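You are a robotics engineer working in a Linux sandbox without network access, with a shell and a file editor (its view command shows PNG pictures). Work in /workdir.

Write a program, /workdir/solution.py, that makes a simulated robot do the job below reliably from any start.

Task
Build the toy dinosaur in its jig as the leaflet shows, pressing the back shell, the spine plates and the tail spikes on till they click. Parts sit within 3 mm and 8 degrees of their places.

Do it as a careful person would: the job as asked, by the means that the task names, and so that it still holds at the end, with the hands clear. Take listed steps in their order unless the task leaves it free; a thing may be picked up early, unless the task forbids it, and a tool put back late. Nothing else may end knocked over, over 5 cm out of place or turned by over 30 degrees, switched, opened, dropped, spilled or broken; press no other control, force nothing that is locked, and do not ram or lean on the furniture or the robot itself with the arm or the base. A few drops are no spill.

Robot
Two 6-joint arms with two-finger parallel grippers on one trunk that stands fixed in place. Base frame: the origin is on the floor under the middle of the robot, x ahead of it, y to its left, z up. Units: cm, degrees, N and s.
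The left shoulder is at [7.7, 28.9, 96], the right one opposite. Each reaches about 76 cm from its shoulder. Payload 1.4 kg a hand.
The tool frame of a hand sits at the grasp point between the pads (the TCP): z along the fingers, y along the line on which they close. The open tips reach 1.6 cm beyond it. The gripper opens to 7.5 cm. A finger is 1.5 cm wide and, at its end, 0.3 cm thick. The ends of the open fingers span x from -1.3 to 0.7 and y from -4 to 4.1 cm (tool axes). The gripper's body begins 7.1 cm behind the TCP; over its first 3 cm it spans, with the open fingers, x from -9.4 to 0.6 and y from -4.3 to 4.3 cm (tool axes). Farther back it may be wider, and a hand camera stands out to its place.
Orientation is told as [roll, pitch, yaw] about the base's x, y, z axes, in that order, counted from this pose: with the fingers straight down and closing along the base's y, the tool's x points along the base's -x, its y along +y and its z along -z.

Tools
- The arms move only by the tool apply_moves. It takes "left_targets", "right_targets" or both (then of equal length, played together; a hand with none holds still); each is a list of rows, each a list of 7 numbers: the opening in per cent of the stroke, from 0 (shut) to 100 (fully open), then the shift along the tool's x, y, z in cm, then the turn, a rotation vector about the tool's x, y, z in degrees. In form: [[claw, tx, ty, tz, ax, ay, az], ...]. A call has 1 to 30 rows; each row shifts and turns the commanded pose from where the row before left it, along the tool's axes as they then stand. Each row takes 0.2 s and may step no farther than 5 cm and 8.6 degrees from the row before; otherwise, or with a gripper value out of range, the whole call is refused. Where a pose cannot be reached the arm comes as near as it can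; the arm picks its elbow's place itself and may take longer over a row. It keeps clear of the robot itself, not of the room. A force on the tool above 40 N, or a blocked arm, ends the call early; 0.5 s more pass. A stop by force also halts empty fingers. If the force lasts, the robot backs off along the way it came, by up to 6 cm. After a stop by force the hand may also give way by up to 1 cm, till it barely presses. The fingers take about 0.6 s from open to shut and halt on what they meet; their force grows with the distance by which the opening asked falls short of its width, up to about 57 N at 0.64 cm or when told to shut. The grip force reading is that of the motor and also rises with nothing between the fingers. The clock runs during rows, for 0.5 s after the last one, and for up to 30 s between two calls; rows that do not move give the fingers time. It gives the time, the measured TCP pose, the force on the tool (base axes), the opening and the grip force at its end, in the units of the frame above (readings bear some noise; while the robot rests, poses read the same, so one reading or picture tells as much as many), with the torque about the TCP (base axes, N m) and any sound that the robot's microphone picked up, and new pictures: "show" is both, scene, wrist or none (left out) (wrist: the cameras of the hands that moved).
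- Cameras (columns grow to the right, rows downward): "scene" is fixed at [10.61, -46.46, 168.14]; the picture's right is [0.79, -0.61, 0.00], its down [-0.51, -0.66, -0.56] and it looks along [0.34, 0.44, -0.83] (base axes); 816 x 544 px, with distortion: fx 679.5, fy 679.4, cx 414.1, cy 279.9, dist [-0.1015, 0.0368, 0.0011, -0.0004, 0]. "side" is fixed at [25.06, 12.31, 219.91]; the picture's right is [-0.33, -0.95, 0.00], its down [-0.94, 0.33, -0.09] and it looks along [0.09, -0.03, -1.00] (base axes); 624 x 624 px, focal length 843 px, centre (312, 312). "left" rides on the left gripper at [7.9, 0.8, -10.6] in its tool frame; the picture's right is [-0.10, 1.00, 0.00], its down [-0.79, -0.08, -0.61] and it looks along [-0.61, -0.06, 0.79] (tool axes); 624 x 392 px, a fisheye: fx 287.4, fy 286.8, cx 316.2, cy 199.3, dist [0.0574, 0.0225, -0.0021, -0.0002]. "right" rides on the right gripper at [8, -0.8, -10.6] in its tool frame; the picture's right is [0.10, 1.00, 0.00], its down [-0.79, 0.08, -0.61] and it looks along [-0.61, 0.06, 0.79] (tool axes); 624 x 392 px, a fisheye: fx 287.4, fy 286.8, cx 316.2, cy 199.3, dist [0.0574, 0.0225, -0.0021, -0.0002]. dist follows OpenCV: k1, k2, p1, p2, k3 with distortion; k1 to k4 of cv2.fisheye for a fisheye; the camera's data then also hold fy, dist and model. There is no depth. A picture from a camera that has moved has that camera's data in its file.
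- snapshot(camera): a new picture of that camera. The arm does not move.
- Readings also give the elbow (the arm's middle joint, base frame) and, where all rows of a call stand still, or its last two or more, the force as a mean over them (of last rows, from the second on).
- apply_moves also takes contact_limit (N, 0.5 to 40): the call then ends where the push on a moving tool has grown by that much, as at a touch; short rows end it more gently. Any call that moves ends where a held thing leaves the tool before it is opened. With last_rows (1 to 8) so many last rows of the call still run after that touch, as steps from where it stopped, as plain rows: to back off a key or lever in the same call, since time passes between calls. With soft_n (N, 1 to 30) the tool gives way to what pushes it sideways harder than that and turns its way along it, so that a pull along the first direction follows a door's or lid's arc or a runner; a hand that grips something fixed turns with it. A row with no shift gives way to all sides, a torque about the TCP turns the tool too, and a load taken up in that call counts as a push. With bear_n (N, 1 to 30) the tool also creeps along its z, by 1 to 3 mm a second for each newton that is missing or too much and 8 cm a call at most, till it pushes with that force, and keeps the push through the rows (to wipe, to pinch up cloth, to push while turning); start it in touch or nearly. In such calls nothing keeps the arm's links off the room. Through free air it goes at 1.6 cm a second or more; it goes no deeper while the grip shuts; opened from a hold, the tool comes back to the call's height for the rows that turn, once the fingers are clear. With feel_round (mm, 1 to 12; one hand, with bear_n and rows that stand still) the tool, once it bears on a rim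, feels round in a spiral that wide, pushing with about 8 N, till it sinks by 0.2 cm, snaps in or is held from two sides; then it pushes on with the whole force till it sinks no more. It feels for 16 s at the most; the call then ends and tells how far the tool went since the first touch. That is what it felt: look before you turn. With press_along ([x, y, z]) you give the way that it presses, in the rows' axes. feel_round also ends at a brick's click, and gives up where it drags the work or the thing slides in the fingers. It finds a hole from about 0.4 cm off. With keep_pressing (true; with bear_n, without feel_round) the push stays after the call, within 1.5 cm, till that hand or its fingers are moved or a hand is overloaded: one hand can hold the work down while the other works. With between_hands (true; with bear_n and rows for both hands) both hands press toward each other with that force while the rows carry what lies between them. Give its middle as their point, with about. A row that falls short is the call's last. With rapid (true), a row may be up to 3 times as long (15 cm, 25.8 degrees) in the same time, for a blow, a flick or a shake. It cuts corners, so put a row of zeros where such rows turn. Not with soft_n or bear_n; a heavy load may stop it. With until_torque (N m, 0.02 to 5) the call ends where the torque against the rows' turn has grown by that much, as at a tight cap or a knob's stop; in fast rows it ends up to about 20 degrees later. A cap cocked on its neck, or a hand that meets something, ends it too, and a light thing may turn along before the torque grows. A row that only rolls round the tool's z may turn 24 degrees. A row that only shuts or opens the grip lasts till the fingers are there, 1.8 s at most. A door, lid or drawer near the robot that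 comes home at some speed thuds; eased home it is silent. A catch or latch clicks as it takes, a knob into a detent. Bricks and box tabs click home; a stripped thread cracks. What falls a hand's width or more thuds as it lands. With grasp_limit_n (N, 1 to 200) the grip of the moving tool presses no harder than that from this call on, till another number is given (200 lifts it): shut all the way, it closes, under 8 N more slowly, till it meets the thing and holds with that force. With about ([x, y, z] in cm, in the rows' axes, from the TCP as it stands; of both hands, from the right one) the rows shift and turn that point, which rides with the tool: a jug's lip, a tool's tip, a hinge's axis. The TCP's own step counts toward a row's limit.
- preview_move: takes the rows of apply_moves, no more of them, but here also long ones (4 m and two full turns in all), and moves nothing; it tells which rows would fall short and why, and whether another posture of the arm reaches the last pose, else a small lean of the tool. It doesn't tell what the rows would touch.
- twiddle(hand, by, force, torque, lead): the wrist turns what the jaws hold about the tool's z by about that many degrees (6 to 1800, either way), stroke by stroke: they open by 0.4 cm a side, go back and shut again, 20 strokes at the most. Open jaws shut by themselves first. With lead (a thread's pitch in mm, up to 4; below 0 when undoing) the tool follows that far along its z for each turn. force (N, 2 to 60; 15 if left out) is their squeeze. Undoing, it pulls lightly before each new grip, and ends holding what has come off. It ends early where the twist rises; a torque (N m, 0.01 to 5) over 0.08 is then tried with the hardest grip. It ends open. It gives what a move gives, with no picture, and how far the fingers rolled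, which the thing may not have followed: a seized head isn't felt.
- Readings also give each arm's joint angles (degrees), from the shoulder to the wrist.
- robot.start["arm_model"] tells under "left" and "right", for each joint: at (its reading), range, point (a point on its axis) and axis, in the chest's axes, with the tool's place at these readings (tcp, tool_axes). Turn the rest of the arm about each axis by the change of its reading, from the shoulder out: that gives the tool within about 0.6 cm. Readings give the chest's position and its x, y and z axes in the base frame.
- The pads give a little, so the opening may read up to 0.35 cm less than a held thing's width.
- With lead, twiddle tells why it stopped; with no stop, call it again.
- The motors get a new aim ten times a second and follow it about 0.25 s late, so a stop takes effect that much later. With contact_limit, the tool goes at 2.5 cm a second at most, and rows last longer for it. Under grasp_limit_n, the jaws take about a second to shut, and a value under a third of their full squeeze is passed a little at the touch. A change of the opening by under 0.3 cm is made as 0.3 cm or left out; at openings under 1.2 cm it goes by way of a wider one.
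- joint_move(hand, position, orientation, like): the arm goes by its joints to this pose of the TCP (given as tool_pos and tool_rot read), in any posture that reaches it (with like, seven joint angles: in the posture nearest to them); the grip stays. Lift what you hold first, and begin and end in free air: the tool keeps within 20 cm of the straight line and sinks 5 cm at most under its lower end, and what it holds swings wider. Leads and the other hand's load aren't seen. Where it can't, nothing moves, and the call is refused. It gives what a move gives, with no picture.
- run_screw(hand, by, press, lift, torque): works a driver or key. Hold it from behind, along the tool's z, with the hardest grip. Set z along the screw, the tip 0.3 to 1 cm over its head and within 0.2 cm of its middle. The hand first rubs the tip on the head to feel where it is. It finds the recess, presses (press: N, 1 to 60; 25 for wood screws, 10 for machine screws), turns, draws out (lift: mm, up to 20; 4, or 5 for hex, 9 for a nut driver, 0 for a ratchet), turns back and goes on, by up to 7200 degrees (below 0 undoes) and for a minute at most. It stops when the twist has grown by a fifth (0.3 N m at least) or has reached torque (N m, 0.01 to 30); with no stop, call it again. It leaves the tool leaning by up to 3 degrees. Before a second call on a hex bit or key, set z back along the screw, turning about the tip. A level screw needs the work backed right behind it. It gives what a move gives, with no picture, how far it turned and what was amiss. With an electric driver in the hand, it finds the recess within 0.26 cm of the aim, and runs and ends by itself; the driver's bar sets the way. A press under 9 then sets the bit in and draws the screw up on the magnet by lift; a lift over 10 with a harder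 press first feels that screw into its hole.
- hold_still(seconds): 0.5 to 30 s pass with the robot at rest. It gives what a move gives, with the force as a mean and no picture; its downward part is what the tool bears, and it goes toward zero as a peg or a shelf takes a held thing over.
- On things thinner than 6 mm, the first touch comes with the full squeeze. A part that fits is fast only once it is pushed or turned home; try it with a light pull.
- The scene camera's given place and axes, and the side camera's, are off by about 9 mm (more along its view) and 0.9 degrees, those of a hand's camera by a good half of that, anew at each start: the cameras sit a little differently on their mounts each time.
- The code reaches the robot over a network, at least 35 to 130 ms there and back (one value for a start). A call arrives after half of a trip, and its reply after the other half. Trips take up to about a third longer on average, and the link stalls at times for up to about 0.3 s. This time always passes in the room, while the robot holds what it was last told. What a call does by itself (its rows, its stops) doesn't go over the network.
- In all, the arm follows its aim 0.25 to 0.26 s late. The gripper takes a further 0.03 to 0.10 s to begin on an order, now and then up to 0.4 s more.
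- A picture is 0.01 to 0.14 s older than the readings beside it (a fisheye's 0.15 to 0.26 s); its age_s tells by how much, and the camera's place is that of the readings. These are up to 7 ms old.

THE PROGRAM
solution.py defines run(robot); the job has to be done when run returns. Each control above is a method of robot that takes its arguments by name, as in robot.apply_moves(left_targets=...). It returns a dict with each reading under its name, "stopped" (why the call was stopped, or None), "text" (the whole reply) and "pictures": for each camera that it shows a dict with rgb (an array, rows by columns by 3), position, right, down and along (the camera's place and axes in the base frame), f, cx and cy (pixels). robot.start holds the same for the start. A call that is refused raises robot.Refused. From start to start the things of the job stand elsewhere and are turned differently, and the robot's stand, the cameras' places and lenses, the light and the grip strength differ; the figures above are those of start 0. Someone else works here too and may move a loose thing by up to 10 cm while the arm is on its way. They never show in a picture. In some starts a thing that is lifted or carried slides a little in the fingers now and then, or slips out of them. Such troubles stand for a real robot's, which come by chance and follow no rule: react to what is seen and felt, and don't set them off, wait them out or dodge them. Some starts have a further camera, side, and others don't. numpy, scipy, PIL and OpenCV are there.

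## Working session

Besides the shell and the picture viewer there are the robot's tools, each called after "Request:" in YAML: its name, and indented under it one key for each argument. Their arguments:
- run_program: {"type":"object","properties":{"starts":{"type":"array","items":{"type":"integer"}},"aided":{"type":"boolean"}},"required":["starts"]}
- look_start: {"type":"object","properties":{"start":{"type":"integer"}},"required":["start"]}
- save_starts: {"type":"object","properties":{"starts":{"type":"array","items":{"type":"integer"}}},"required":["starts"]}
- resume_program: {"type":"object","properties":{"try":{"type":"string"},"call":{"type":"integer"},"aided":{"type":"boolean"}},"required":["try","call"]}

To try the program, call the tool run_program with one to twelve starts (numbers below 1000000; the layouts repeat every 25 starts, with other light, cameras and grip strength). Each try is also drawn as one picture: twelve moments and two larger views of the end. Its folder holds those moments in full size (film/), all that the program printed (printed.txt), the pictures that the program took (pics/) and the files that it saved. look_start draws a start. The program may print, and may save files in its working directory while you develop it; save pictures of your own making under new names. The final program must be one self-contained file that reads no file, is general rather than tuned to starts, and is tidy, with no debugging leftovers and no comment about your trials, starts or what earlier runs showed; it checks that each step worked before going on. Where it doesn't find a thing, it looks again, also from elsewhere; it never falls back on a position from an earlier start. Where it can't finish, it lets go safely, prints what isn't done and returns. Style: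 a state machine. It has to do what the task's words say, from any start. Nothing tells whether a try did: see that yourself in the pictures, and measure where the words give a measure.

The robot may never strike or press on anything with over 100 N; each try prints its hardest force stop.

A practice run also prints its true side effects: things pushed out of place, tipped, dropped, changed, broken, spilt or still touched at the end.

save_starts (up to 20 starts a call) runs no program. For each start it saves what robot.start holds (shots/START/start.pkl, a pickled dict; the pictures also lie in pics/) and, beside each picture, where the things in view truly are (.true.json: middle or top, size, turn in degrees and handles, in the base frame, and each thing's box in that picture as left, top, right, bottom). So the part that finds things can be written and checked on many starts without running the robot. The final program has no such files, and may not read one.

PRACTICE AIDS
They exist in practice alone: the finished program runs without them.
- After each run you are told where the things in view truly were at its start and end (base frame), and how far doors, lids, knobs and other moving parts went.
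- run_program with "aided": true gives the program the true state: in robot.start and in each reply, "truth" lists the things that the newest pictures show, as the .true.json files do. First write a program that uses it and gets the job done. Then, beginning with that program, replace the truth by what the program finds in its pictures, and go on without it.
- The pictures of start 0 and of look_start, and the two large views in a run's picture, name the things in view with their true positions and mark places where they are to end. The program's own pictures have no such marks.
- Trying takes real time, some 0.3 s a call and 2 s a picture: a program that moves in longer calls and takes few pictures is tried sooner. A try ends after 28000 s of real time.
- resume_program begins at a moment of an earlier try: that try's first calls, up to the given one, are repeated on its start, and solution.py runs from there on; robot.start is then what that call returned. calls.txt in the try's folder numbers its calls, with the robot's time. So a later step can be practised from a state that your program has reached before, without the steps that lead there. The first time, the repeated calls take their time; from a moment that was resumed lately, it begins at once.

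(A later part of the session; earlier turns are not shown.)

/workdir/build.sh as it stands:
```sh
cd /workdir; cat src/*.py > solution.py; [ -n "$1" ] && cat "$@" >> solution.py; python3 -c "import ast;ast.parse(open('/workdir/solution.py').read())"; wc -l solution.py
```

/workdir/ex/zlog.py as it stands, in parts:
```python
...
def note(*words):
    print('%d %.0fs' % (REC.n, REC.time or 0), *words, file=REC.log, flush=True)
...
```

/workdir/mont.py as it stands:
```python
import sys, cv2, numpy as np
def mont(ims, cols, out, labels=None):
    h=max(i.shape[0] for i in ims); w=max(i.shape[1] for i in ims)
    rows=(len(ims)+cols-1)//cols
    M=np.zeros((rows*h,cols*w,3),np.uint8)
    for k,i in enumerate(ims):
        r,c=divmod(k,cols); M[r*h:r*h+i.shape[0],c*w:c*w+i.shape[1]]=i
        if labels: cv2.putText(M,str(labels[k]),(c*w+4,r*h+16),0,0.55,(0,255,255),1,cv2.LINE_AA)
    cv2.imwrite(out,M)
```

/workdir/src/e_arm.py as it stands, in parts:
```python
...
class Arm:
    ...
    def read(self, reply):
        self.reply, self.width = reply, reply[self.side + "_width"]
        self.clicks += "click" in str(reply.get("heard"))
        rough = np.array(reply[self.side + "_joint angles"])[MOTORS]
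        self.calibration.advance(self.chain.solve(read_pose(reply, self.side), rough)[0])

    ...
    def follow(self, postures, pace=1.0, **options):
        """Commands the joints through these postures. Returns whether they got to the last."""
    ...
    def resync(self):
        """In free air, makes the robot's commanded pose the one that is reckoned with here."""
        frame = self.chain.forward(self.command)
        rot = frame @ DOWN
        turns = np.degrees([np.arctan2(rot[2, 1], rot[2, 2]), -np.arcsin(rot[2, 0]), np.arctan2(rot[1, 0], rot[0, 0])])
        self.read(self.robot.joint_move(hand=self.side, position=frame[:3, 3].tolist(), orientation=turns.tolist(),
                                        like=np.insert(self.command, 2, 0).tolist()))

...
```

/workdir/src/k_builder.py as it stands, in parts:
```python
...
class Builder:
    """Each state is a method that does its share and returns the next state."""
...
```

```bash
cd /workdir && cat src/c_fitting.py src/g_scene.py
```

```text
# ---------------------------------------------------------------- pictures and fitting

LENS_CIRCLE = 345
EDGE_SWELL = 0.3


class View:
    """One picture of a hand camera, with the camera's pose in the world."""

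    def __init__(self, picture, frame, balance=(0.0, 0.0)):
        rgb = picture["rgb"].astype(np.float32)
        balanced = (rgb + 10) * np.exp(-np.insert(balance, 1, 0.0)).astype(np.float32) - 10
        self.image = balanced + np.maximum(rgb - balanced, 0) * np.clip((rgb - 225) / 30, 0, 1)
        self.focal = np.array([picture["f"], picture.get("fy", picture["f"])])
        self.middle = np.array([picture["cx"], picture["cy"]])
        self.bend = np.r_[picture["dist"][3::-1], 1.0]
        self.size = np.array(self.image.shape[1::-1])
        self.pose = frame
        self.pivot = np.array([0.0, 0.0, 13.0])
        self.prior = None
        self.riders = []

    @property
    def eye(self):
        return self.pose[:3, 3]

    @property
    def blockers(self):
        """The bodies that ride with the camera, placed in the world."""
        return [Body(rider.shape, self.pose @ rider.pose) for rider in self.riders]

    def project(self, points):
        local = (points - self.eye) @ self.pose[:3, :3]
        across = np.maximum(np.hypot(local[..., 0], local[..., 1]), 1e-9)
        angle = np.minimum(np.arctan2(across, local[..., 2]), 1.5)
        scale = angle * np.polyval(self.bend, angle ** 2) / across
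        return local[..., :2] * scale[..., None] * self.focal + self.middle

    def rays(self, pixels):
        flat = (np.asarray(pixels, float) - self.middle) / self.focal
        radius = np.maximum(np.linalg.norm(flat, axis=-1, keepdims=True), 1e-9)
        angle = radius
        for _ in range(8):
            angle = radius / np.polyval(self.bend, angle ** 2)
        return np.concatenate([flat / radius * np.sin(angle), np.cos(angle)], -1) @ self.pose[:3, :3].T

    def on_level(self, pixels, height):
        rays = self.rays(pixels)
        return self.eye + rays * ((height - self.eye[2]) / np.minimum(rays[..., 2:], -1e-3))

    def contains(self, pixels, margin=4):
        inside = ((pixels > margin) & (pixels < self.size - 1 - margin)).all(-1)
        return inside & (np.linalg.norm(pixels - self.size / 2, axis=-1) < LENS_CIRCLE - margin)

    def faces(self, body, within=55):
        return length(body.centre - self.eye) < within and self.contains(self.project(body.centre), -15)

    def sample(self, pixels):
        pixels = pixels.astype(np.float32)
        return cv2.remap(self.image, pixels[..., 0], pixels[..., 1], cv2.INTER_LINEAR,
                         borderMode=cv2.BORDER_REPLICATE)

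    def covered_by(self, bodies):
        """The pixels that the bodies' silhouettes cover."""
        canvas = np.zeros(self.image.shape[:2], np.uint8)
        for body in bodies:
            fill_silhouette(canvas, body.shape, self.project(carry(body.pose, body.shape.corners)))
        return canvas

    def open_pixels(self):
        """The pixels that neither the hand nor the lens's rim hides."""
        pixels = np.mgrid[:self.size[0], :self.size[1]].T
        return self.contains(pixels, 1) & (cv2.dilate(self.covered_by(self.blockers), np.ones((7, 7))) == 0)

    def paints(self):
        """The likeliest paint of each pixel, or -1."""
        smooth = cv2.GaussianBlur(self.image, (0, 0), 0.6)
        cells = chroma_cells(chroma(smooth))
        return np.where(glare(smooth) > 0.5, GLARE, LIKELIEST_PAINT[cells[..., 0], cells[..., 1]])


def fill_silhouette(canvas, shape, pixels):
    for piece in np.split((np.clip(pixels, -3000, 3000) * 8).astype(np.int32), shape.breaks):
        cv2.fillConvexPoly(canvas, cv2.convexHull(piece), 1, shift=3)
    return canvas


def first_hit(bodies, eye, rays):
    """Distance, paint and index of the body that each ray meets first."""
    depth, paint, which = np.full(len(rays), np.inf), np.full(len(rays), -1), np.full(len(rays), -1)
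    for index, body in enumerate(bodies):
        to_centre = body.centre - eye
        ahead, spare = rays @ to_centre, to_centre @ to_centre - body.shape.radius ** 2
        near = np.nonzero((spare < 0) | (ahead > 0) & (ahead ** 2 > spare))[0]
        if len(near):
            met, colour = body.shape.first_hit(carry(inverse(body.pose), eye), rays[near] @ body.pose[:3, :3])
            first = met < depth[near]
            near = near[first]
            depth[near], paint[near], which[near] = met[first], colour[first], index
    return depth, paint, which


class Outline:
    """The points of a body's contour that a view should show, and the edges found near them."""

    def __init__(self, view, body, scene, most=400):
        self.view, self.body, shape = view, body, body.shape
        eye = carry(inverse(body.pose), view.eye)
        start, end = shape.vertices[shape.edges[:, 0]], shape.vertices[shape.edges[:, 1]]
        facing = ((eye - start)[:, None] * shape.sides).sum(2) > 0
        edge = np.nonzero(np.where(shape.is_rim, facing[:, 0], facing[:, 0] != facing[:, 1]))[0]
        start, end = start[edge], end[edge]
        spans = np.cumsum(np.linalg.norm(unit(start - eye) - unit(end - eye), axis=1)) * view.focal[0]
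        self.spacing = max(1.5, spans[-1] / (3 * most))
        marks = np.arange(self.spacing / 2, spans[-1], self.spacing)
        slot = np.searchsorted(spans, marks)
        share = 1 - (spans[slot] - marks) / np.diff(spans, prepend=0)[slot]
        edge, along = edge[slot], (end - start)[slot]
        points = start[slot] + along * share[:, None]
        rim = shape.is_rim[edge]
        outward = unit(np.cross(along, points - eye))
        hint = np.where(rim[:, None], shape.sides[edge, 1], shape.sides[edge].sum(1))
        outward *= np.sign((outward * hint).sum(1))[:, None]
        outward = outward @ body.pose[:3, :3].T

        world = carry(body.pose, points)
        keep = np.nonzero(view.contains(view.project(world)))[0]
        keep = keep[self._visible(world[keep], outward[keep], rim[keep], shape.edge_paints[edge[keep]], scene)]
        if len(keep) > most:
            self.spacing *= len(keep) / most
            keep = keep[np.linspace(0, len(keep) - 1, most).astype(int)]
        self.points, self.edge, self.share, self.rim = points[keep], edge[keep], share[keep], rim[keep]
        self.paint = shape.edge_paints[self.edge]
        self.pixels = view.project(world[keep])
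        tangent = unit(view.project(world[keep] + 0.01 * unit(along[keep]) @ body.pose[:3, :3].T) - self.pixels)
        normals = tangent[:, ::-1] * [1, -1]
        push = view.project(world[keep] + 0.01 * outward[keep]) - self.pixels
        self.normals = normals * np.sign((normals * push).sum(1))[:, None]
        self.swell = 0.0
        self.support = np.zeros(len(keep))

    def __len__(self):
        return len(self.points)

    def _visible(self, world, outward, rim, paint, scene):
        eye = self.view.eye
        distance = np.linalg.norm(world - eye, axis=1)
        pixel = distance / self.view.focal[0]
        step = outward * (np.where(rim, 0.8, 1.6) * pixel)[:, None]
        bodies = [self.body] + [b for b in scene if b is not self.body] + self.view.blockers
        hits = first_hit(bodies, eye, unit(np.vstack([world - step, world + step]) - eye))
        (near, far), (own_paint, other_paint), (owner, other) = (h.reshape(2, -1) for h in hits)
        slack = 0.12 + 6 * pixel
        clear = (owner == 0) & (own_paint == paint) & (far > distance - slack)
        return clear & np.where(rim, (near > distance - slack) & (other == 0) & (other_paint == paint),
                                (other_paint != paint) & (near > distance - 3 * slack))

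    def search(self, reach):
        """Finds the likeliest edges within reach (pixels) along each normal."""
        step = 0.5 if reach <= 8 else 1.0
        gap = int(round(2 / step))
        offsets = np.arange(-reach - 3, reach + 3.01, step)
        line = self.pixels[:, None] + offsets[:, None] * self.normals[:, None]
        side = (self.normals[:, ::-1] * [1, -1])[:, None]
        profile = sum(self.view.sample(line + k * side) for k in (-1, 0, 1)) / 3
        slope = ndimage.gaussian_filter1d(profile, 0.8 / step, axis=1, order=1) / step
        inner, outer = np.roll(profile, gap, 1), np.roll(profile, -gap, 1)
        grey = slope.mean(2)
        strength = np.sqrt(0.5 * grey ** 2 + 2 * ((slope - grey[..., None]) ** 2).sum(2))
        contrast = strength / ((inner + outer).mean(2) / 2 + 25)
        match = paint_match(profile, self.paint[:, None])
        within, beyond = np.roll(match, gap, 1), np.roll(match, -gap, 1)
        score = contrast ** 2 / (contrast ** 2 + 0.03 ** 2) * np.where(
            self.rim[:, None], within * (grey < 0), within * (1 - 0.8 * beyond))
        before, after = np.roll(strength, 1, 1), np.roll(strength, -1, 1)
        score *= (strength > before) & (strength >= after) & (np.abs(offsets) <= reach)
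        score *= self.view.contains(line, 1)
        best = np.argsort(-score, axis=1)[:, :3]
        refined = offsets + step * np.clip((after - before) / np.maximum(
            4 * strength - 2 * (before + after), 1e-6), -0.5, 0.5)
        self.found = np.take_along_axis(refined, best, 1)
        self.scores = np.take_along_axis(score, best, 1)

    def equations(self, spread):
        """World points, their pixel gradients, the misses and the weights at this spread."""
        view, world = self.view, carry(self.body.pose, self.points)
        pixels = view.project(world + 1e-3 * np.vstack([np.zeros(3), np.eye(3)])[:, None])
        across = ((pixels - self.pixels) * self.normals).sum(2)
        gradient = (across[1:] - across[0]).T * 1e3
        misses = self.found - (across[0] + self.swell * ~self.rim)[:, None]
        odds = self.scores * np.exp(-0.5 * (misses / spread) ** 2)
        self.support = odds.max(1)
        total = odds.sum(1) + 1e-12
        weight = total / (total + 0.15) * min(self.spacing, 8) / 8 / (0.45 * spread) ** 2
        return world, gradient, (odds * misses).sum(1) / total, weight


def adjust(outlines, free, spread):
    """One Gauss-Newton step on the free views and bodies. Returns their joint weight matrix."""
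    size = 6 * len(free)
    normal, rhs = np.eye(size + len(outlines)) * 1e-6, np.zeros(size + len(outlines))
    slots = {id(item): 6 * k for k, item in enumerate(free)}
    for k, outline in enumerate(outlines):
        world, gradient, miss, weight = outline.equations(spread)
        columns, blocks = [size + k], [~outline.rim[:, None]]
        for item, sign in ((outline.body, 1), (outline.view, -1)):
            if id(item) in slots:
                lever = np.radians(np.cross(world - carry(item.pose, item.pivot), gradient))
                columns += range(slots[id(item)], slots[id(item)] + 6)
                blocks += [sign * gradient, sign * lever]
        jacobian = np.hstack(blocks)
        normal[np.ix_(columns, columns)] += jacobian.T @ (jacobian * weight[:, None])
        rhs[columns] += jacobian.T @ (miss * weight)
        normal[size + k, size + k] += EDGE_SWELL ** -2
        rhs[size + k] -= outline.swell * EDGE_SWELL ** -2
    for k, item in enumerate(free):
        expected, weights = item.prior
        normal[6 * k:6 * k + 6, 6 * k:6 * k + 6] += weights
        rhs[6 * k:6 * k + 6] += weights @ twist_between(item.pose, expected, item.pivot)
    step = np.linalg.solve(normal, rhs)
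    for k, item in enumerate(free):
        item.pose = twisted(item.pose, step[6 * k:6 * k + 6], carry(item.pose, item.pivot))
    for k, outline in enumerate(outlines):
        outline.swell += step[size + k]
    return normal


def fit(pairs, free, scene, reaches=(10, 4), most=400):
    """Moves the free views and bodies till each (view, body) pair's contour lies on the edges."""
    for reach in reaches:
        outlines = [o for o in (Outline(view, body, scene, most) for view, body in pairs) if len(o)]
        for outline in outlines:
            outline.search(reach)
        for spread in np.geomspace(0.6 * reach, max(0.8, 0.12 * reach), 6):
            normal = adjust(outlines, free, spread)
    covariance = np.linalg.inv(normal)
    for k, item in enumerate(free):
        item.covariance = covariance[6 * k:6 * k + 6, 6 * k:6 * k + 6]
    return outlines


def support(outlines, body=None):
    """The share of the expected contour that the pictures bear out."""
    chosen = [o for o in outlines if body is None or o.body is body]
    return sum(o.support.sum() * o.spacing for o in chosen) / max(sum(len(o) * o.spacing for o in chosen), 20)


def pan_onto(view, bodies, scene, reach):
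    """Turns the view by the shift of the whole picture that puts most contour on edges."""
    outlines = [o for o in (Outline(view, body, scene, 150) for body in bodies) if len(o)]
    if not outlines:
        return
    for outline in outlines:
        outline.search(reach)
    normals, found, pixels = (np.vstack([getattr(o, key) for o in outlines]) for key in ("normals", "found", "pixels"))
    scores = np.vstack([o.scores * o.spacing for o in outlines])
    shifts = np.array(list(itertools.product(np.arange(-reach, reach + 1, 2.0), repeat=2)))
    votes = (scores * np.exp(-0.5 * ((found - (shifts @ normals.T)[..., None]) / 4) ** 2)).max(2).sum(1)
    middle = pixels.mean(0)
    turn = np.degrees(np.cross(view.rays(middle + shifts[votes.argmax()]), view.rays(middle)))
    view.pose = twisted(view.pose, np.r_[0, 0, 0, turn], view.eye)


# ---------------------------------------------------------------- the scene

def neutral_balance(rgb):
    """The colour cast of a picture, judged by its nearly grey parts."""
    rgb = rgb[::3, ::3].reshape(-1, 3).astype(float)
    colours, cast = chroma(rgb[(rgb.mean(1) > 90) & (rgb.mean(1) < 235)]), np.zeros(2)
    for radius in (0.2, 0.12, 0.07, 0.05):
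        near = np.linalg.norm(colours - cast, axis=1) < radius
        if near.sum() > 50:
            cast = np.median(colours[near], 0)
    return cast


def rough_jig_position(pictures, bench):
    """Where the jig's origin lies in the base frame, roughly, by the colours of mat and jig."""
    cell, height = 0.5, 72.8
    ground = flat(np.mgrid[0:90:cell, -95:95:cell].reshape(2, -1).T, height)
    patch = flat(np.mgrid[-22:22:cell, -54:46:cell].reshape(2, -1).T, 0)
    painted = first_hit(bench, 500 * Z, unit(patch - 500 * Z))[1].reshape(88, 200)
    score = 0
    for picture in pictures:
        view = View(picture, camera_pose(picture), neutral_balance(picture["rgb"]))
        pixels = view.project(ground).reshape(180, 380, 2)
        colours = view.sample(pixels)
        seen = view.contains(pixels) & (colours.mean(2) > 70)
        for paint, weight in ((MAT, 1), (BLUE, 3)):
            match = ((paint_match(colours, paint) - 0.3) * seen).astype(np.float32)
            score += weight * cv2.matchTemplate(match, (painted == paint) - np.float32(0.3), cv2.TM_CCORR)
    x, y = np.unravel_index(np.argmax(score), score.shape)
    return np.array([x * cell + 22, y * cell - 95 + 54, height])


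def leaflet_pose(views):
    """The pose that puts the leaflet's dark picture, seen from above, where the views show it."""
    def on_page(*rows):
        spots = np.vstack([np.linspace(*row) for row in rows])
        return np.c_[0.5 * spots[:, 1], -spots[:, 0], 0.866 * spots[:, 1]]

    dark = on_page(((1.5, 2.8), (18.7, 2.8), 8), ((1.5, 7.5), (18.7, 7.5), 8), ((-16.8, 5.9), (-4.5, 2.6), 5),
                   ((1.4, 4), (1.4, 6.5), 3), ((18.8, 4), (18.8, 6.5), 3))
    light = on_page(((1.5, 1.8), (18.7, 1.8), 8), ((1.5, 8.5), (18.7, 8.5), 8), ((-16.8, 4.4), (-6, 1.8), 5),
                    ((0.4, 4), (0.4, 6.5), 3), ((19.8, 4), (19.8, 6.5), 3))
    shades = [np.where(v.open_pixels, np.log(v.image.mean(2) + 10), np.nan).astype(np.float32) for v in views]
    best = np.array([22.0, 0, 0])
    for span in ((9, 14, 12), (1, 1.2, 2)):
        tries = best + np.array(list(itertools.product(*map(np.linspace, -np.array(span), span, (25, 31, 11)))))
        frames = np.array([pose((x, y, TABLE_Z), rotation(Z * yaw)) for x, y, yaw in tries])
        score = 0
        for view, shade in zip(views, shades):
            a, b = (cv2.remap(shade, view.project(carry(frames, points)).astype(np.float32), None,
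                              cv2.INTER_NEAREST, borderValue=np.nan) for points in (light, dark))
            score += np.nansum(np.clip(a - b, -0.5, 0.5), axis=1)
        best = tries[np.argmax(score)]
    return frames[np.argmax(score)] if score.max() > 12 else None


class Scene:
    """What is known of the table and the things on it."""

    def __init__(self):
        self.bench = make_bench()
        self.leaflet = Body(make_leaflet((4.5, 6, 0)), pose((20, -2, TABLE_Z)), "leaflet")
        self.fixtures = [self.leaflet, WALL, TRAY]
        self.parts, self.last_seen = [], []
        self.steps = make_steps()
        self.sites = [*itertools.chain(*self.steps), *make_rack_slots()]

    def bodies(self, *without):
        return [*self.bench, *self.fixtures, *(part for part in self.parts if part not in without)]

    def missing(self):
        return [kind for kind, count in COUNTS.items() if sum(part.name == kind for part in self.parts) < count]

    def overlaps(self, part):
        skin = carry(part.pose, part.shape.skin)
        return any(other.shape.clearance(carry(inverse(other.pose), skin), 0).min() < -0.35
                   for other in self.bodies(part) if other is not self.bench[1])

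    def ground(self, points):
        """The height of the table or the bench under each point."""
        eye = 2000 * Z
        rays = unit(np.atleast_2d(points) - eye)
        return np.maximum(eye[2] + rays[:, 2] * first_hit(self.bench, eye, rays)[0], TABLE_Z).round(1)

    def resting(self, part):
        """The nearest poses in which a part lies flat, one for each level under it."""
        down = max((part.pose[:3, :3] @ unit(d) for d in RESTS[part.name]), key=lambda d: -d[2])
        frame = twisted(part.pose, np.r_[0, 0, 0, turn_onto(down, -Z)], part.centre)
        skin, bottom = carry(frame, part.shape.skin), carry(frame, part.shape.corners)[:, 2].min()
        return [shifted(frame, Z * (h - bottom)) for h in np.unique(self.ground(skin[skin[:, 2] < bottom + 0.5]))]

    def measure(self, part, views, reaches=(8, 4), most=150):
        """Fits a loose part to the views. Returns how well they bear that out."""
        pairs, bodies, rests = [(v, part) for v in views if v.faces(part)], self.bodies(), self.resting(part)
        part.prior = (blend(rests[0], rests[-1], 0.5), stiffness([1, 1, 0.5 if len(rests) > 1 else 0.2], [5, 5, 15]))
        outlines = fit(pairs, [part], bodies, reaches, most)
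        part.lies_flat = False
        for rest in self.resting(part):
            twist = twist_between(part.pose, rest, part.pivot)
            if abs(twist[2]) < 0.3 and length(twist[3:]) < 3.5:
                part.prior, part.lies_flat = (rest, stiffness([1, 1, 0.015], [0.4, 0.4, 15])), True
                outlines = fit(pairs, [part], bodies, (5, 3), most)
                break
        return support(outlines)

    def locate(self, view, bodies):
        """Fits the view to the bench. Returns how well the picture bears that out."""
        pairs, start = [(view, body) for body in self.bench], view.pose
        spread = np.sqrt(np.diag(np.linalg.inv(view.prior[1])))
        if spread.max() < 0.5:
            quality = support(fit(pairs, [view], bodies, (8, 4)))
            if quality > 0.45:
                return quality
        view.pose = start
        pan_onto(view, self.bench, bodies, 50)
        return support(fit(pairs, [view], bodies, (20, 10, 5, 4)))

    def expectation(self, part):
        """The prior of a part's pose: its height and tilt follow from what it rests on."""
        if part.site is not None:
            seat = part.site.pose
            drift = twist_between(seat, part.pose, part.pivot) * [1, 1, 0, 0, 0, 1]
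            return twisted(seat, drift, carry(seat, part.pivot)), stiffness([0.12, 0.12, 0.03], 1.5)
        if part.lies_flat:
            rest = min(self.resting(part), key=lambda frame: length(twist_between(frame, part.pose)[:3]))
            return rest, stiffness([0.4, 0.4, 0.015], [0.4, 0.4, 5])
        return part.pose, stiffness([0.3, 0.3, 0.08], 3)

    def look(self, arm, *parts):
        """Takes a picture, and corrects by it the poses of the hand and of these parts."""
        view, bodies = arm.view(), self.bodies(arm.held)
        if arm.held is not None:
            view.riders.append(Body(arm.held.shape, inverse(arm.mount) @ arm.grasp))
        view.quality = self.locate(view, bodies)
        before = [part.pose for part in parts]
        for part in parts:
            part.prior = self.expectation(part)
            part.quality = support(fit([(view, part)], [part], bodies, (10, 5)))
        seen = [part for part in parts if part.quality > 0.4]
        if seen:
            outlines = fit([(view, body) for body in self.bench + seen], [view, *seen], bodies, (4, 3))
            view.quality = support(outlines)
        for part, frame in zip(parts, before):
            part.pose = part.pose if part in seen else frame
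        prior = arm.pose  # dev
        if view.quality > 0.45:
            arm.calibration.learn(view.pose @ inverse(arm.mount), view.covariance)
        note(' look#%d %.2f' % (pictures(), view.quality), show(twist_between(prior, arm.pose)), *('| %s %.2f %s' % (p.name, p.quality, show(twist_between(f, p.pose, p.pivot))) for p, f in zip(parts, before)))  # dev
        return view

    def forget(self, part):
        self.last_seen.append(part.centre * [1, 1, 0])
        part.move_to(part.pose)
        self.parts.remove(part)

    def is_gone(self, view, part):
        """Whether a view plainly shows that a part is not where it was."""
        pixels = np.argwhere(cv2.erode(view.covered_by([part]), np.ones((3, 3))) & view.open_pixels)[:, ::-1]
        if len(pixels) < 60:
            return False
        pixels = pixels[::len(pixels) // 200 + 1]
        pixels = pixels[first_hit([part, *self.bodies(part)], view.eye, view.rays(pixels))[2] == 0]
        return len(pixels) > 40 and paint_match(view.sample(pixels[None])[0], part.paint).mean() < 0.2

    def review(self, view, *without):
        """Forgets the loose parts that have been moved. Returns whether there were any."""
        gone = [part for part in self.parts
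                if part not in without and not part.fixed and view.faces(part, 35) and self.is_gone(view, part)]
        for part in gone:
            note('GONE', part.name, part.centre)  # dev
            self.forget(part)
        return bool(gone)

    def balance_colours(self, arm, view):
        """Sets a camera's colour balance by the mat in one of its pictures."""
        points = flat(np.mgrid[-16:15:1.5, -46:38:1.5].reshape(2, -1).T)
        pixels = view.project(points)
        seen = view.contains(pixels) & (first_hit(self.bench + view.blockers, view.eye, unit(points - view.eye))[1] == MAT)
        arm.balance = arm.balance + np.median(chroma(view.sample(pixels[None, seen])[0]), 0) - MAT_CHROMA
```

```bash
cd /workdir && cat src/h_finding.py dev/rep.py dev/lib.py; ls dev
```

```text
# ---------------------------------------------------------------- finding parts

class Search:
    """Explains the coloured patches in some views by the parts that are still missing."""

    def __init__(self, scene, views):
        self.scene, self.views = scene, views
        self.backdrops = {view: self.backdrop(view) for view in views}
        self.evidence = functools.cache(self.evidence)

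    def backdrop(self, view):
        """Masks of where a view shows the table's working area, the white things on it, and the mat."""
        rays = view.rays(np.mgrid[1:view.size[0]:3, 1:view.size[1]:3].T.reshape(-1, 2))
        _, paint, which = first_hit([self.scene.leaflet, *self.scene.bench], view.eye, rays)
        x, y, _ = (view.eye + rays * (2 - view.eye[2]) / np.minimum(rays[:, 2:], -1e-3)).T
        x0, x1, y0, y1 = TABLE_EDGES
        masks = (x < x0) | (x > x1) | (y < y0) | (y > y1) | (which == 0), paint == WHITE, paint == MAT
        away, white, mat = (cv2.dilate(cv2.resize(np.uint8(mask).reshape(-1, (view.size[0] + 1) // 3), tuple(view.size)),
                                       np.ones((5, 5))) > 0 for mask in masks)
        return view.open_pixels & ~away, white, mat

    def evidence(self, view, paint):
        """Per pixel: 1 if it shows the paint and no known part does, -1 if surely not, else 0."""
        area, white, mat = self.backdrops[view]
        shows = view.paints == paint
        if paint == CREAM:
            shows |= (view.paints == GLARE) & mat & ~white
        shows = cv2.morphologyEx(np.uint8(shows), cv2.MORPH_OPEN, np.ones((3, 3))) > 0
        parts = [part for part in self.scene.parts if part.pose is not None and view.faces(part, 200)]
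        known = cv2.dilate(view.covered_by([part for part in parts if part.paint == paint]), np.ones((5, 5))) > 0
        hidden = white | (view.covered_by(parts) > 0) | (view.paints == GLARE)
        if paint == CREAM:
            hidden |= mat & (view.paints != MAT)
        return np.select([~area | known, shows, hidden], [0, 1, 0], -1).astype(np.float32)

    def patches(self, paint, least_area):
        """(view, pixel, area in square cm) of the unexplained patches of a paint, the plainest first."""
        found = []
        for view in self.views:
            evidence = self.evidence(view, paint)
            count, labels, stats, middles = cv2.connectedComponentsWithStats(np.uint8(evidence > 0))
            cut = np.bincount(labels[cv2.erode(np.abs(evidence), np.ones((3, 3))) == 0], minlength=count)
            for size, middle, cut_off in list(zip(stats[:, 4], middles, cut))[1:]:
                distance = length(view.on_level(middle, 1) - view.eye)
                area = size * (distance / view.focal[0]) ** 2
                if size > 25 and distance < 50 and least_area < area < 160:
                    found.append((distance * (1 + 0.5 * cut_off / size ** 0.5), view, middle, area))
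        return [patch[1:] for patch in sorted(found, key=lambda patch: patch[0])]

    def guesses(self, view, pixel, kind):
        """(score, pose) of a part's resting poses whose silhouette best fits a patch."""
        shape, ground = SHAPES[kind], self.scene.ground(view.on_level(pixel, 1))[0]
        zoom = min(1, 16 * length(view.on_level(pixel, 1) - view.eye) / (shape.radius * view.focal[0]))
        warp = np.c_[np.eye(2) * zoom, 36 - pixel * zoom]
        evidence = cv2.warpAffine(cv2.GaussianBlur(self.evidence(view, shape.paints[0]), (0, 0), 0.4 / zoom), warp, (73, 73))
        found = []
        for down in RESTS[kind]:
            lying = turned(turn_onto(down, -Z)) @ pose(-shape.centre)
            height = ground - carry(lying, shape.corners)[:, 2].min()
            frames = np.array([turned(Z * yaw) @ lying for yaw in range(0, 360, 15)])
            silhouettes = (view.project(carry(frames, shape.corners) + view.on_level(pixel, height)) - pixel) * zoom + 23
            for frame, corners in zip(frames, silhouettes):
                inside = fill_silhouette(np.zeros((47, 47), np.float32), shape, corners)
                template = 1.7 * inside - 0.7 * cv2.dilate(inside, np.ones((5, 5)))
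                _, score, _, spot = cv2.minMaxLoc(cv2.matchTemplate(evidence, template, cv2.TM_CCORR))
                centre = view.on_level(pixel + (np.array(spot) - 13) / zoom, height)
                found.append((score / np.abs(template).sum(), shifted(frame, centre)))
        return found

    def agreement(self, part):
        """How far the part's silhouette shows its paint in all the views, from -1 to 1."""
        total = weight = 0
        for view in self.views:
            if view.faces(part):
                inside = self.evidence(view, part.paint)[cv2.erode(view.covered_by([part]), np.ones((3, 3))) > 0]
                total, weight = total + inside.sum(), weight + np.abs(inside).sum() + 0.05 * len(inside)
        return total / max(weight, 20)

    def candidates(self, view, pixel, kinds):
        """(score, part) for the likeliest explanations of a patch."""
        tried, found = [], []
        ranked = sorted(((score, kind, frame) for kind in kinds for score, frame in self.guesses(view, pixel, kind)),
                        key=lambda guess: -guess[0])
        for score, kind, frame in ranked:
            if score < max(0.25, ranked[0][0] - 0.15) or len(found) == 8:
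                break
            if not any(kind == other and mismatch(kind, frame, done)[1] < 25 for other, done in tried):
                tried.append((kind, frame))
                part = Part(kind, frame)
                self.scene.measure(part, [view], (8, 4))
                quality = self.scene.measure(part, self.views, (10, 5))
                found.append((min(quality + 0.2, 1) * self.agreement(part) + 0.3 * (quality - 0.8), part))
        return found

    def seated(self):
        """Adds the parts that stand in a site, as the plates do in their rack."""
        for site in self.scene.sites:
            parts = [Part(kind, site.pose) for kind in self.scene.missing() if site.takes(kind)]
            part = max(parts, key=self.agreement, default=None)
            if part is not None and self.agreement(part) > 0.6:
                part.move_to(site.pose, site)
                self.scene.parts.append(part)
                self.evidence.cache_clear()

    def run(self):
        """Adds the parts that are found to the scene, the surest first, and returns the loose ones."""
        self.seated()
        added, studied = [], {}
        for bar, paint in itertools.product((0.75, 0.6, 0.4), (GREEN, TEAL, YELLOW, ORANGE, RED, CREAM)):
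            while kinds := [kind for kind in self.scene.missing() if SHAPES[kind].paints[0] == paint]:
                part = self.best(kinds, bar, studied)
                if part is None:
                    break
                self.scene.parts.append(part)
                self.evidence.cache_clear()
                added.append(part)
        return added

    def best(self, kinds, bar, studied):
        """A part of one of these kinds that explains some patch with a score over the bar."""
        for view, pixel, area in self.patches(SHAPES[kinds[0]].paints[0], 0.4):
            fitting = [kind for kind in kinds if 0.12 < area / SHAPES[kind].radius ** 2 < 6]
            key = view, *pixel, *fitting
            if key not in studied:
                studied[key] = self.candidates(view, pixel, fitting) if fitting else []
            for score, part in sorted(studied[key], key=lambda candidate: -candidate[0]):
                if score > bar and self.agreement(part) > bar and not self.scene.overlaps(part):
                    part.score = score; part.rivals = [(p.name, round(s, 2)) for s, p in studied[key] if p is not part and (p.name != part.name or mismatch(p.name, p.pose, part.pose)[1] > 20)]  # dev
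                    return part
        return None
from lib import *
def replies(run):
    f=open(glob.glob(f'/workdir/runs/{run}/replies.pkl')[0],'rb'); st=pickle.load(f); out=[]
    while True:
        try: out.append(pickle.load(f))
        except EOFError: return st,out
def picture(out,n):
    p=dict(list(out[n-1][2]['pictures'].values())[0]); p['rgb']=cv2.imdecode(p['rgb'],1); return p
def joint_history(run,side):
    st,out=replies(run); ch=Chain(st,side); cmd=None; H=[]
    for i,(name,kw,r) in enumerate(out):
        if isinstance(r,str): continue
        q=ch.solve(read_pose(r,side),np.array(r[side+'_joint angles'])[MOTORS])[0]
        if name=='joint_move' and kw['hand']==side:
            ro,pi,ya=kw['orientation']; cmd=pose(kw['position'],rotation(Z*ya)@rotation(Y*pi)@rotation(X*ro))@DOWN; n=1
        elif side+'_targets' in kw and cmd is not None:
            n=0
            for row in kw[side+'_targets']: cmd=cmd@pose(row[1:4],rotation(row[4:])); n+=any(abs(v)>0 for v in row[1:])
        else: continue
        H.append((i+1,n,ch.solve(cmd,q)[0],q,r))
    return ch,H
if __name__=='__main__':
    from plot import grid
    st,out=replies(sys.argv[1]); ims=[picture(out,int(n))['rgb'][:,:,::-1] for n in sys.argv[2:]]
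    cv2.imwrite('/workdir/v/a.png',grid(ims,min(len(ims),2 if len(ims)<5 else 3)))
import sys,glob,pickle,os,json,time
sys.path.insert(0,'/workdir')
os.environ.setdefault('OMP_NUM_THREADS','1'); os.environ.setdefault('OPENBLAS_NUM_THREADS','1')
for _f in sorted(glob.glob('/workdir/src/*.py')): exec(compile(open(_f).read(),_f,'exec'))
from mont import mont
np.set_printoptions(precision=3,suppress=True,linewidth=170)
def campose(p):
    u,_,v=np.linalg.svd(np.array([p['right'],p['down'],p['along']]).T); return pose(p['position'],u@v)
def greyworld(rgb):
    c=chroma(rgb[::3,::3].astype(float)).reshape(-1,2); b=rgb[::3,::3].mean(2).ravel()
    c=c[(b>90)&(b<235)]; m=np.zeros(2)
    for r in (.2,.12,.07,.05):
        k=np.linalg.norm(c-m,axis=1)<r
        if k.sum()>50: m=np.median(c[k],0)
    return m
def draw(view,outlines,scale=3,box=None,found=False,gamma=.8):
    if box is None:
        P=np.vstack([view.project(carry(o.body.pose,o.points)) for o in outlines]); box=np.r_[P.min(0)-8,P.max(0)+8]
    x0,y0,x1,y1=np.clip(box,0,[624,392,624,392]).astype(int)
    im=(255*(view.image[y0:y1,x0:x1,::-1]/255)**gamma).astype(np.uint8)
    if scale>20: scale=scale/max(im.shape[:2])
    im=cv2.resize(im,None,fx=scale,fy=scale,interpolation=cv2.INTER_CUBIC)
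    for o in outlines:
        for p,s in zip(view.project(carry(o.body.pose,o.points)),o.support):
            q=((p-[x0,y0]+.5)*scale-.5)*16
            cv2.circle(im,(int(q[0]),int(q[1])),14,(255,255,0) if s>.3 else (0,0,255),-1,cv2.LINE_AA,4)
    return im
def note(*w): pass
def pictures(): return 0
def show(t): return '[%s|%s]' % (' '.join('%.1f' % (10 * v) for v in t[:3]), ' '.join('%.1f' % v for v in t[3:]))
def checkpoint(*a): pass
P_back.pkl
P_belly.pkl
P_head.pkl
P_leg.pkl
P_spike.pkl
P_tail.pkl
an1.py
an2.py
an3.py
an4.py
an5.py
an6.py
an7.py
ba.py
beam.pkl
beam.py
beam2.py
c_plot.py
c_samples.py
c_samples2.py
cal1.pkl
cal1.py
cal2.py
dbg1.py
finger1.pkl
h16.pkl
leaf.py
leaf2.py
leaf3.py
leaf4.py
leaf5.py
leafviews.pkl
lib.py
m_finger.py
m_parts.py
m_static.py
mkscenes.py
plot.py
reach1.py
rep.py
room1.py
room2.py
room3.py
samples.pkl
samples2.pkl
scene25.pkl
scene26.pkl
scene27.pkl
scene28.pkl
scene29.pkl
scene30.pkl
scene31.pkl
scene32.pkl
scene33.pkl
scene34.pkl
scene37.pkl
scene38.pkl
scene45.pkl
scene46.pkl
scene47.pkl
static1.pkl
static2.pkl
statics.py
surv.py
t_find.py
t_find2.py
t_jig.py
t_leaf.py
t_plan.py
t_reach.py
t_why.py
truth.py
```

```bash
cd /workdir && grep -n "STATE\|PLAN" runs/016_start26/log.txt | cut -c1-150 | tail -32; tail -3 runs/016_start26/calls.txt | cut -c1-200; ls runs/016_start26; cat ex_common.py | head -40
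```

```text
111:301 336s PLAN leg left cost 2.6 from [-1.  39.8  2. ] to leg [ 2.7 -3.1  0.9] grasp [0.89 0.   4.2 ] [[-0.87, 0.0, -0.5], [0.5, 0.0, -0.87]]
112:301 336s STATE fetch cpu 26
121:326 360s STATE deliver cpu 27
129:362 392s STATE choose cpu 27
130:362 392s PLAN head left cost 0.9 from [-12.1 -32.2   1.3] to head [0.1 7.  4.2] grasp [2.9 0.  1.3] [[0.87, 0.0, -0.5], [-0.5, 0.0, -0.87]]
131:362 392s STATE fetch cpu 28
140:381 413s STATE deliver cpu 29
148:413 443s STATE choose cpu 30
149:413 443s PLAN tail left cost 1.0 from [-17.1  -9.1   1.3] to tail [-0.  -6.6  4.1] grasp [3.  0.  1.1] [[-1.0, 0.0, 0.0], [0.0, 0.0, -1.0]]
150:413 443s STATE fetch cpu 30
159:431 460s STATE deliver cpu 31
167:463 488s STATE choose cpu 32
168:463 488s PLAN back shell left cost 2.1 from [18.6 30.6  1.4] to back shell [0.  0.1 5.9] grasp [0.  0.  0.7] [[-0.92, 0.0, -0.38], [0.38, 0.0, -0.
169:463 488s STATE fetch cpu 34
173:475 505s STATE recover cpu 34
174:479 508s STATE choose cpu 34
175:479 508s STATE search cpu 34
178:482 513s STATE choose cpu 35
179:482 513s PLAN back shell left cost 2.5 from [18.6 30.5  1.4] to back shell [0.  0.1 5.9] grasp [0.  0.  0.7] [[-0.87, 0.0, -0.5], [0.5, 0.0, -0.87
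180:482 513s STATE fetch cpu 36
189:503 535s STATE deliver cpu 37
235:682 682s STATE recover cpu 43
236:686 686s STATE deliver cpu 43
282:855 821s STATE recover cpu 49
283:859 824s STATE deliver cpu 49
329:1047 976s STATE recover cpu 56
330:1051 979s STATE deliver cpu 56
376:1235 1125s STATE recover cpu 61
377:1239 1128s STATE deliver cpu 61
397:1290 1172s STATE choose cpu 62
398:1290 1172s PLAN back shell left cost 0.2 from [0.1 0.  7.5] to back shell [0.1 0.3 5.9] grasp [0.  0.  0.7] [[1.0, 0.0, 0.0], [0.0, 0.0, -1.0]]
399:1290 1172s STATE fetch cpu 63
1299 1182.2 s apply_moves
1300 1183.0 s apply_moves
1301 1183.7 s apply_moves
calls.txt
film
film.png
log.txt
pics
printed.txt
replies.pkl
solution.py
states.pkl
import contextlib,io
class Arm2(Arm):
    def __init__(s,robot,side):
        super().__init__(robot,side); s.K=Kin(robot.start,side)
        s.cam=np.array([7.9,0.8 if side=='left' else -0.8,-10.6])
    def go(s,*a,**k):
        with open('log.txt','a') as f, contextlib.redirect_stdout(f): return super().go(*a,**k)
    def ok(s,p,R):
        q,e=s.K.ik(np.array(p,float),R,np.array([0,40,70,60,90,0.])); return e<.05 and q[2]>15
    def reach(s,p,R):
        n=8;rv=Rot.from_matrix(s.cR.T@R).as_rotvec();rows=[];Rk=s.cR
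        for k in range(n):
            rows.append([float(x) for x in [s.claw,*(Rk.T@(p-s.cp)/n),*np.degrees(rv/n)]]); Rk=Rk@Rot.from_rotvec(rv/n).as_matrix()
        return 'every row' in s.robot.preview_move(**{s.side+'_targets':rows})['text']
    def jump(s,p,R):
        try: r=s.robot.joint_move(hand=s.side,position=[float(x) for x in p],orientation=[float(x) for x in to_rpy(R)])
        except s.robot.Refused as e: return False
        s.cp=np.array(p,float);s.cR=R;s.read(r);return True
    def view(s,tgt,yaw,pitch,dist,up=15,zmin=80.,label='',roll=0):
        R=rpy([roll,pitch,yaw]); a=np.radians(37.7-up)
        d=R@np.array([-np.sin(a),0,np.cos(a)])
        while True:
            p=np.array(tgt)-d*dist-R@s.cam
            if p[2]>=zmin and (p+R@s.cam)[2]>=zmin+2 and (p+R@np.array([-9.4,0,-7]))[2]>zmin+1: break
            dist+=.25
        if not s.ok(p,R): return
        if np.linalg.norm(p-s.cp)>12 and s.cp[2]<85:
            if s.reach(np.r_[s.cp[:2],86],s.cR): s.go(np.r_[s.cp[:2],86],s.cR,rest=0)
        if not s.reach(p,R):
            if s.cp[2]<86 and s.reach(np.r_[s.cp[:2],86],s.cR): s.go(np.r_[s.cp[:2],86],s.cR,rest=0)
            if s.cp[2]<85 or not s.jump(np.r_[p[:2],max(p[2],86)],R) or not s.reach(p,R): return
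        r=s.go(p,R,show='wrist',rest=2); s.save(r,label)
    n=0
    def save(s,r,label,side=None):
        pic=r['pictures'][side or s.side]; Arm2.n+=1
        pickle.dump((pic,{k:v for k,v in r.items() if k not in('pictures','text')}),open(f'x{Arm2.n:03d}_{label}.pkl','wb'))
```

```bash
cd /workdir && cat > ex/exp1.py <<'E'

def _run(robot):
    b = Builder(robot); arm = b.arms[0]; arm.resync()
    q = np.array([-10, 45, 75, 58, 90, -10.])
    arm.follow([q]); arm.follow([q] * 3)
    rng = np.random.default_rng(1)
    def tiny(n): return [[100, 0, 0, 1e-3 * (-1) ** k, 0, 0, 0] for k in range(n)]
    def mode(name, n, f):
        note('MODE', name)
        for k in range(n):
            arm.read(f(k)); a = arm.angles - q
            r = arm.reply
            note(name, *('%.3f' % v for v in a), *r['left_wrist_force'], *r['left_ft_torque'])
    still = [[100, 0, 0, 0, 0, 0, 0]]
    A = lambda rows, **k: robot.apply_moves(left_targets=rows, show='none', **k)
    mode('zero', 6, lambda k: A(still * 4))
    mode('tiny2', 24, lambda k: A(tiny(2) + still * 4))
    mode('tiny20', 16, lambda k: A(tiny(20) + still * 4))
    mode('contact', 20, lambda k: A(tiny(2) + still * 4, contact_limit=40))
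    mode('soft', 20, lambda k: A(tiny(2) + still * 4, soft_n=30))
    def jm(k):
        arm.command = q; arm.resync(); return arm.reply
    mode('joint', 16, jm)
    for d in (0.01, 0.05, 0.2):
        mode('z%g' % d, 16, lambda k: A([[100, 0, 0, d, 0, 0, 0], [100, 0, 0, -d, 0, 0, 0]] + still * 4))
    mode('roll', 16, lambda k: A([[100, 0, 0, 0, 0, 0, .05], [100, 0, 0, 0, 0, 0, -.05]] + still * 4))
    mode('micro', 16, lambda k: A([[100, 0, 0, 1e-5, 0, 0, 0], [100, 0, 0, -1e-5, 0, 0, 0]] + still * 4))
    mode('nano', 16, lambda k: A([[100, 0, 0, 1e-8, 0, 0, 0], [100, 0, 0, -1e-8, 0, 0, 0]] + still * 4))
E
bash build.sh ex/zlog.py ex/exp1.py
```

```text
2118 solution.py
```

Request:
run_program:
  starts: [26]

```text
start 26: the program ran to its end; ended at 393 s after 201 calls; force stops 0; side effects: none; picture: runs/017_start26/film.png
truly, at the start (base frame, cm): belly shell middle [32.0, 42.9, 74.1], turned 83.0 degrees; dinosaur leg middle [25.4, 45.1, 75.6], turned -37.0 degrees; dinosaur leg middle [40.0, 49.5, 74.8], turned -57.0 degrees; dinosaur leg middle [28.0, 22.4, 75.6], turned 172.0 degrees; dinosaur leg middle [54.6, 19.5, 75.6], turned -122.0 degrees; dinosaur head middle [28.9, -22.4, 74.1], turned -100.0 degrees; dinosaur tail middle [24.0, 0.7, 74.1], turned -80.0 degrees; back shell middle [59.6, 40.3, 74.2], turned 48.0 degrees; small spine plate middle [46.0, -21.0, 74.6], turned -90.0 degrees; medium spine plate middle [46.0, -31.0, 74.9], turned -90.0 degrees; large spine plate middle [51.5, -21.0, 75.2], turned -90.0 degrees; medium spine plate middle [46.0, -16.0, 74.9], turned -90.0 degrees; small spine plate middle [51.5, -16.0, 74.6], turned -90.0 degrees; medium spine plate middle [51.5, -26.0, 74.9], turned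 -90.0 degrees; small spine plate middle [46.0, -26.0, 74.6], turned -90.0 degrees; small spine plate middle [51.5, -31.0, 74.6], turned -90.0 degrees
truly, at the end (base frame, cm): belly shell middle [32.0, 42.9, 74.1], turned 83.0 degrees; dinosaur leg middle [25.4, 45.1, 75.6], turned -37.0 degrees; dinosaur leg middle [40.0, 49.5, 74.8], turned -57.0 degrees; dinosaur leg middle [28.0, 22.4, 75.6], turned 172.0 degrees; dinosaur leg middle [54.6, 19.5, 75.6], turned -122.0 degrees; dinosaur head middle [28.9, -22.4, 74.1], turned -100.0 degrees; dinosaur tail middle [24.0, 0.7, 74.1], turned -80.0 degrees; back shell middle [59.6, 40.3, 74.2], turned 48.0 degrees; small spine plate middle [46.0, -21.0, 74.6], turned -90.0 degrees; medium spine plate middle [46.0, -31.0, 74.9], turned -90.0 degrees; large spine plate middle [51.5, -21.0, 75.2], turned -90.0 degrees; medium spine plate middle [46.0, -16.0, 74.9], turned -90.0 degrees; small spine plate middle [51.5, -16.0, 74.6], turned -90.0 degrees; medium spine plate middle [51.5, -26.0, 74.9], turned -90.0 degrees; small spine plate middle [46.0, -26.0, 74.6], turned -90.0 degrees; small spine plate middle [51.5, -31.0, 74.6], turned -90.0 degrees
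calls 201 pics 0 sim 393 cpu 1 wall 235
```

```bash
cd /workdir && cat > dev/an8.py <<'E'
import sys,numpy as np,collections
np.set_printoptions(precision=2,suppress=True,linewidth=200)
D=collections.OrderedDict()
for l in open(f'/workdir/runs/{sys.argv[1]}/log.txt'):
    w=l.split()
    if len(w)==15 and w[2]!='!':
        try: D.setdefault(w[2],[]).append([float(v) for v in w[3:]])
        except: pass
for k,v in D.items():
    v=np.array(v); print('%-8s'%k,'mean',v[:,:6].mean(0),'sd',v[:,:6].std(0),'dsd',np.diff(v[:,:6],axis=0).std(0),'F sd',v[:,6:9].std(0))
for k in sys.argv[2:]: print(k); print(np.array(D[k]))
E
python3 dev/an8.py 017_start26 tiny2; grep -c '!' runs/017_start26/log.txt; grep '!' runs/017_start26/log.txt | head -3
```

```text
zero     mean [ 0.04 -0.56 -0.69  1.65  0.04  0.34] sd [0.01 0.03 0.04 0.05 0.01 0.01] dsd [0.01 0.04 0.06 0.06 0.01 0.01] F sd [0.49 0.48 0.23]
tiny2    mean [-0.01 -0.4  -0.95  1.6   0.04  0.29] sd [0.02 0.06 0.09 0.07 0.04 0.02] dsd [0.01 0.03 0.05 0.05 0.02 0.01] F sd [0.85 0.62 0.38]
tiny20   mean [-0.04 -0.17 -1.16  1.48  0.09  0.27] sd [0.01 0.08 0.05 0.04 0.   0.01] dsd [0.01 0.02 0.03 0.02 0.   0.01] F sd [0.65 0.48 0.42]
contact  mean [-0.06  0.01 -1.33  1.47  0.09  0.23] sd [0.01 0.04 0.05 0.01 0.   0.03] dsd [0.   0.01 0.02 0.01 0.   0.02] F sd [0.62 0.5  0.48]
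soft     mean [-0.06  0.11 -1.42  1.47  0.09  0.15] sd [0.01 0.02 0.02 0.01 0.   0.01] dsd [0.   0.01 0.01 0.01 0.   0.  ] F sd [0.45 0.59 0.5 ]
joint    mean [-0.03  0.15 -0.97  0.81  0.06  0.17] sd [0.01 0.03 0.06 0.05 0.01 0.01] dsd [0.01 0.03 0.05 0.05 0.   0.01] F sd [0.5  0.4  0.61]
z0.01    mean [-0.01  0.14 -0.76  0.75  0.08  0.19] sd [0.04 0.04 0.1  0.08 0.02 0.04] dsd [0.05 0.04 0.08 0.08 0.02 0.04] F sd [1.04 0.48 0.49]
z0.05    mean [-0.01  0.12 -0.46  0.5   0.09  0.19] sd [0.03 0.03 0.08 0.07 0.02 0.03] dsd [0.03 0.05 0.09 0.08 0.03 0.03] F sd [1.49 0.58 0.52]
z0.2     mean [-0.02  0.16 -0.29  0.37  0.03  0.16] sd [0.04 0.04 0.07 0.07 0.04 0.03] dsd [0.03 0.04 0.07 0.07 0.02 0.04] F sd [2.07 0.58 0.7 ]
roll     mean [ 0.    0.13 -0.27  0.31  0.08  0.17] sd [0.03 0.02 0.04 0.04 0.03 0.03] dsd [0.03 0.02 0.04 0.04 0.03 0.03] F sd [1.17 0.37 0.36]
micro    mean [-0.05  0.11 -0.24  0.29  0.09  0.15] sd [0.   0.02 0.04 0.04 0.   0.  ] dsd [0.   0.03 0.05 0.04 0.   0.  ] F sd [0.5  0.43 0.46]
nano     mean [-0.09  0.2  -0.34  0.41  0.01  0.11] sd [0.01 0.01 0.03 0.03 0.02 0.01] dsd [0.01 0.01 0.01 0.02 0.02 0.01] F sd [0.59 0.49 0.57]
tiny2
[[ 0.03 -0.53 -0.76  1.65  0.03  0.33 -5.4  -1.2   0.7   0.01  0.03  0.01]
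 [ 0.03 -0.46 -0.82  1.66  0.03  0.33 -4.3  -2.    0.6  -0.05  0.    0.04]
 [ 0.03 -0.44 -0.87  1.67  0.03  0.33 -4.7  -1.1   0.2   0.    0.    0.07]
 [ 0.02 -0.41 -0.92  1.7   0.03  0.32 -3.8  -0.7   0.7  -0.01  0.02  0.03]
 [ 0.01 -0.49 -0.79  1.55  0.01  0.31 -4.5  -1.6   0.1   0.01  0.05  0.02]
 [ 0.01 -0.47 -0.83  1.57  0.01  0.32 -4.1  -1.3  -0.2  -0.01  0.    0.05]
 [ 0.   -0.46 -0.84  1.57  0.01  0.3  -4.6  -0.5  -0.1  -0.04  0.04  0.01]
 [ 0.01 -0.44 -0.88  1.59  0.01  0.31 -4.9  -1.1   0.1  -0.02  0.01  0.02]
 [-0.01 -0.41 -0.93  1.61  0.01  0.29 -4.7  -0.7   0.    0.03  0.02  0.01]
 [-0.02 -0.41 -0.94  1.61  0.01  0.28 -3.2  -2.1   0.4  -0.01  0.01  0.06]
 [-0.02 -0.38 -0.98  1.63  0.01  0.28 -3.6  -1.4   0.2   0.03  0.03  0.04]
 [-0.01 -0.36 -1.02  1.65  0.01  0.29 -3.8  -1.    0.    0.    0.    0.  ]
 [-0.03 -0.35 -1.03  1.65  0.01  0.28 -2.6  -0.4   1.1  -0.01  0.01  0.02]
 [-0.02 -0.33 -1.07  1.67  0.01  0.28 -3.3  -0.4   0.2   0.    0.04  0.01]
 [-0.02 -0.33 -1.07  1.67  0.01  0.28 -3.4  -1.    0.4  -0.03  0.02  0.02]
 [-0.02 -0.3  -1.1   1.67  0.01  0.28 -2.8  -1.    0.5   0.01  0.05  0.04]
 [-0.03 -0.3  -1.11  1.67  0.01  0.27 -2.6  -0.8  -0.4  -0.01  0.03  0.03]
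 [-0.   -0.39 -0.95  1.5   0.09  0.3  -3.3  -0.9   0.6  -0.03  0.02  0.01]
 [-0.   -0.39 -0.95  1.5   0.09  0.3  -3.5   0.1   1.   -0.02  0.03  0.03]
 [-0.01 -0.4  -0.97  1.52  0.09  0.29 -2.5   0.3  -0.2  -0.05  0.02  0.04]
 [-0.01 -0.39 -0.96  1.5   0.09  0.29 -2.5  -0.8   0.    0.03  0.02  0.02]
 [-0.03 -0.36 -1.01  1.52  0.09  0.28 -3.2  -1.1   0.7   0.01  0.04  0.  ]
 [-0.03 -0.36 -1.01  1.52  0.09  0.28 -2.4   0.1   0.6   0.    0.07  0.01]
 [-0.03 -0.36 -1.01  1.52  0.09  0.28 -3.    0.3   0.1   0.    0.01  0.01]]
0
```

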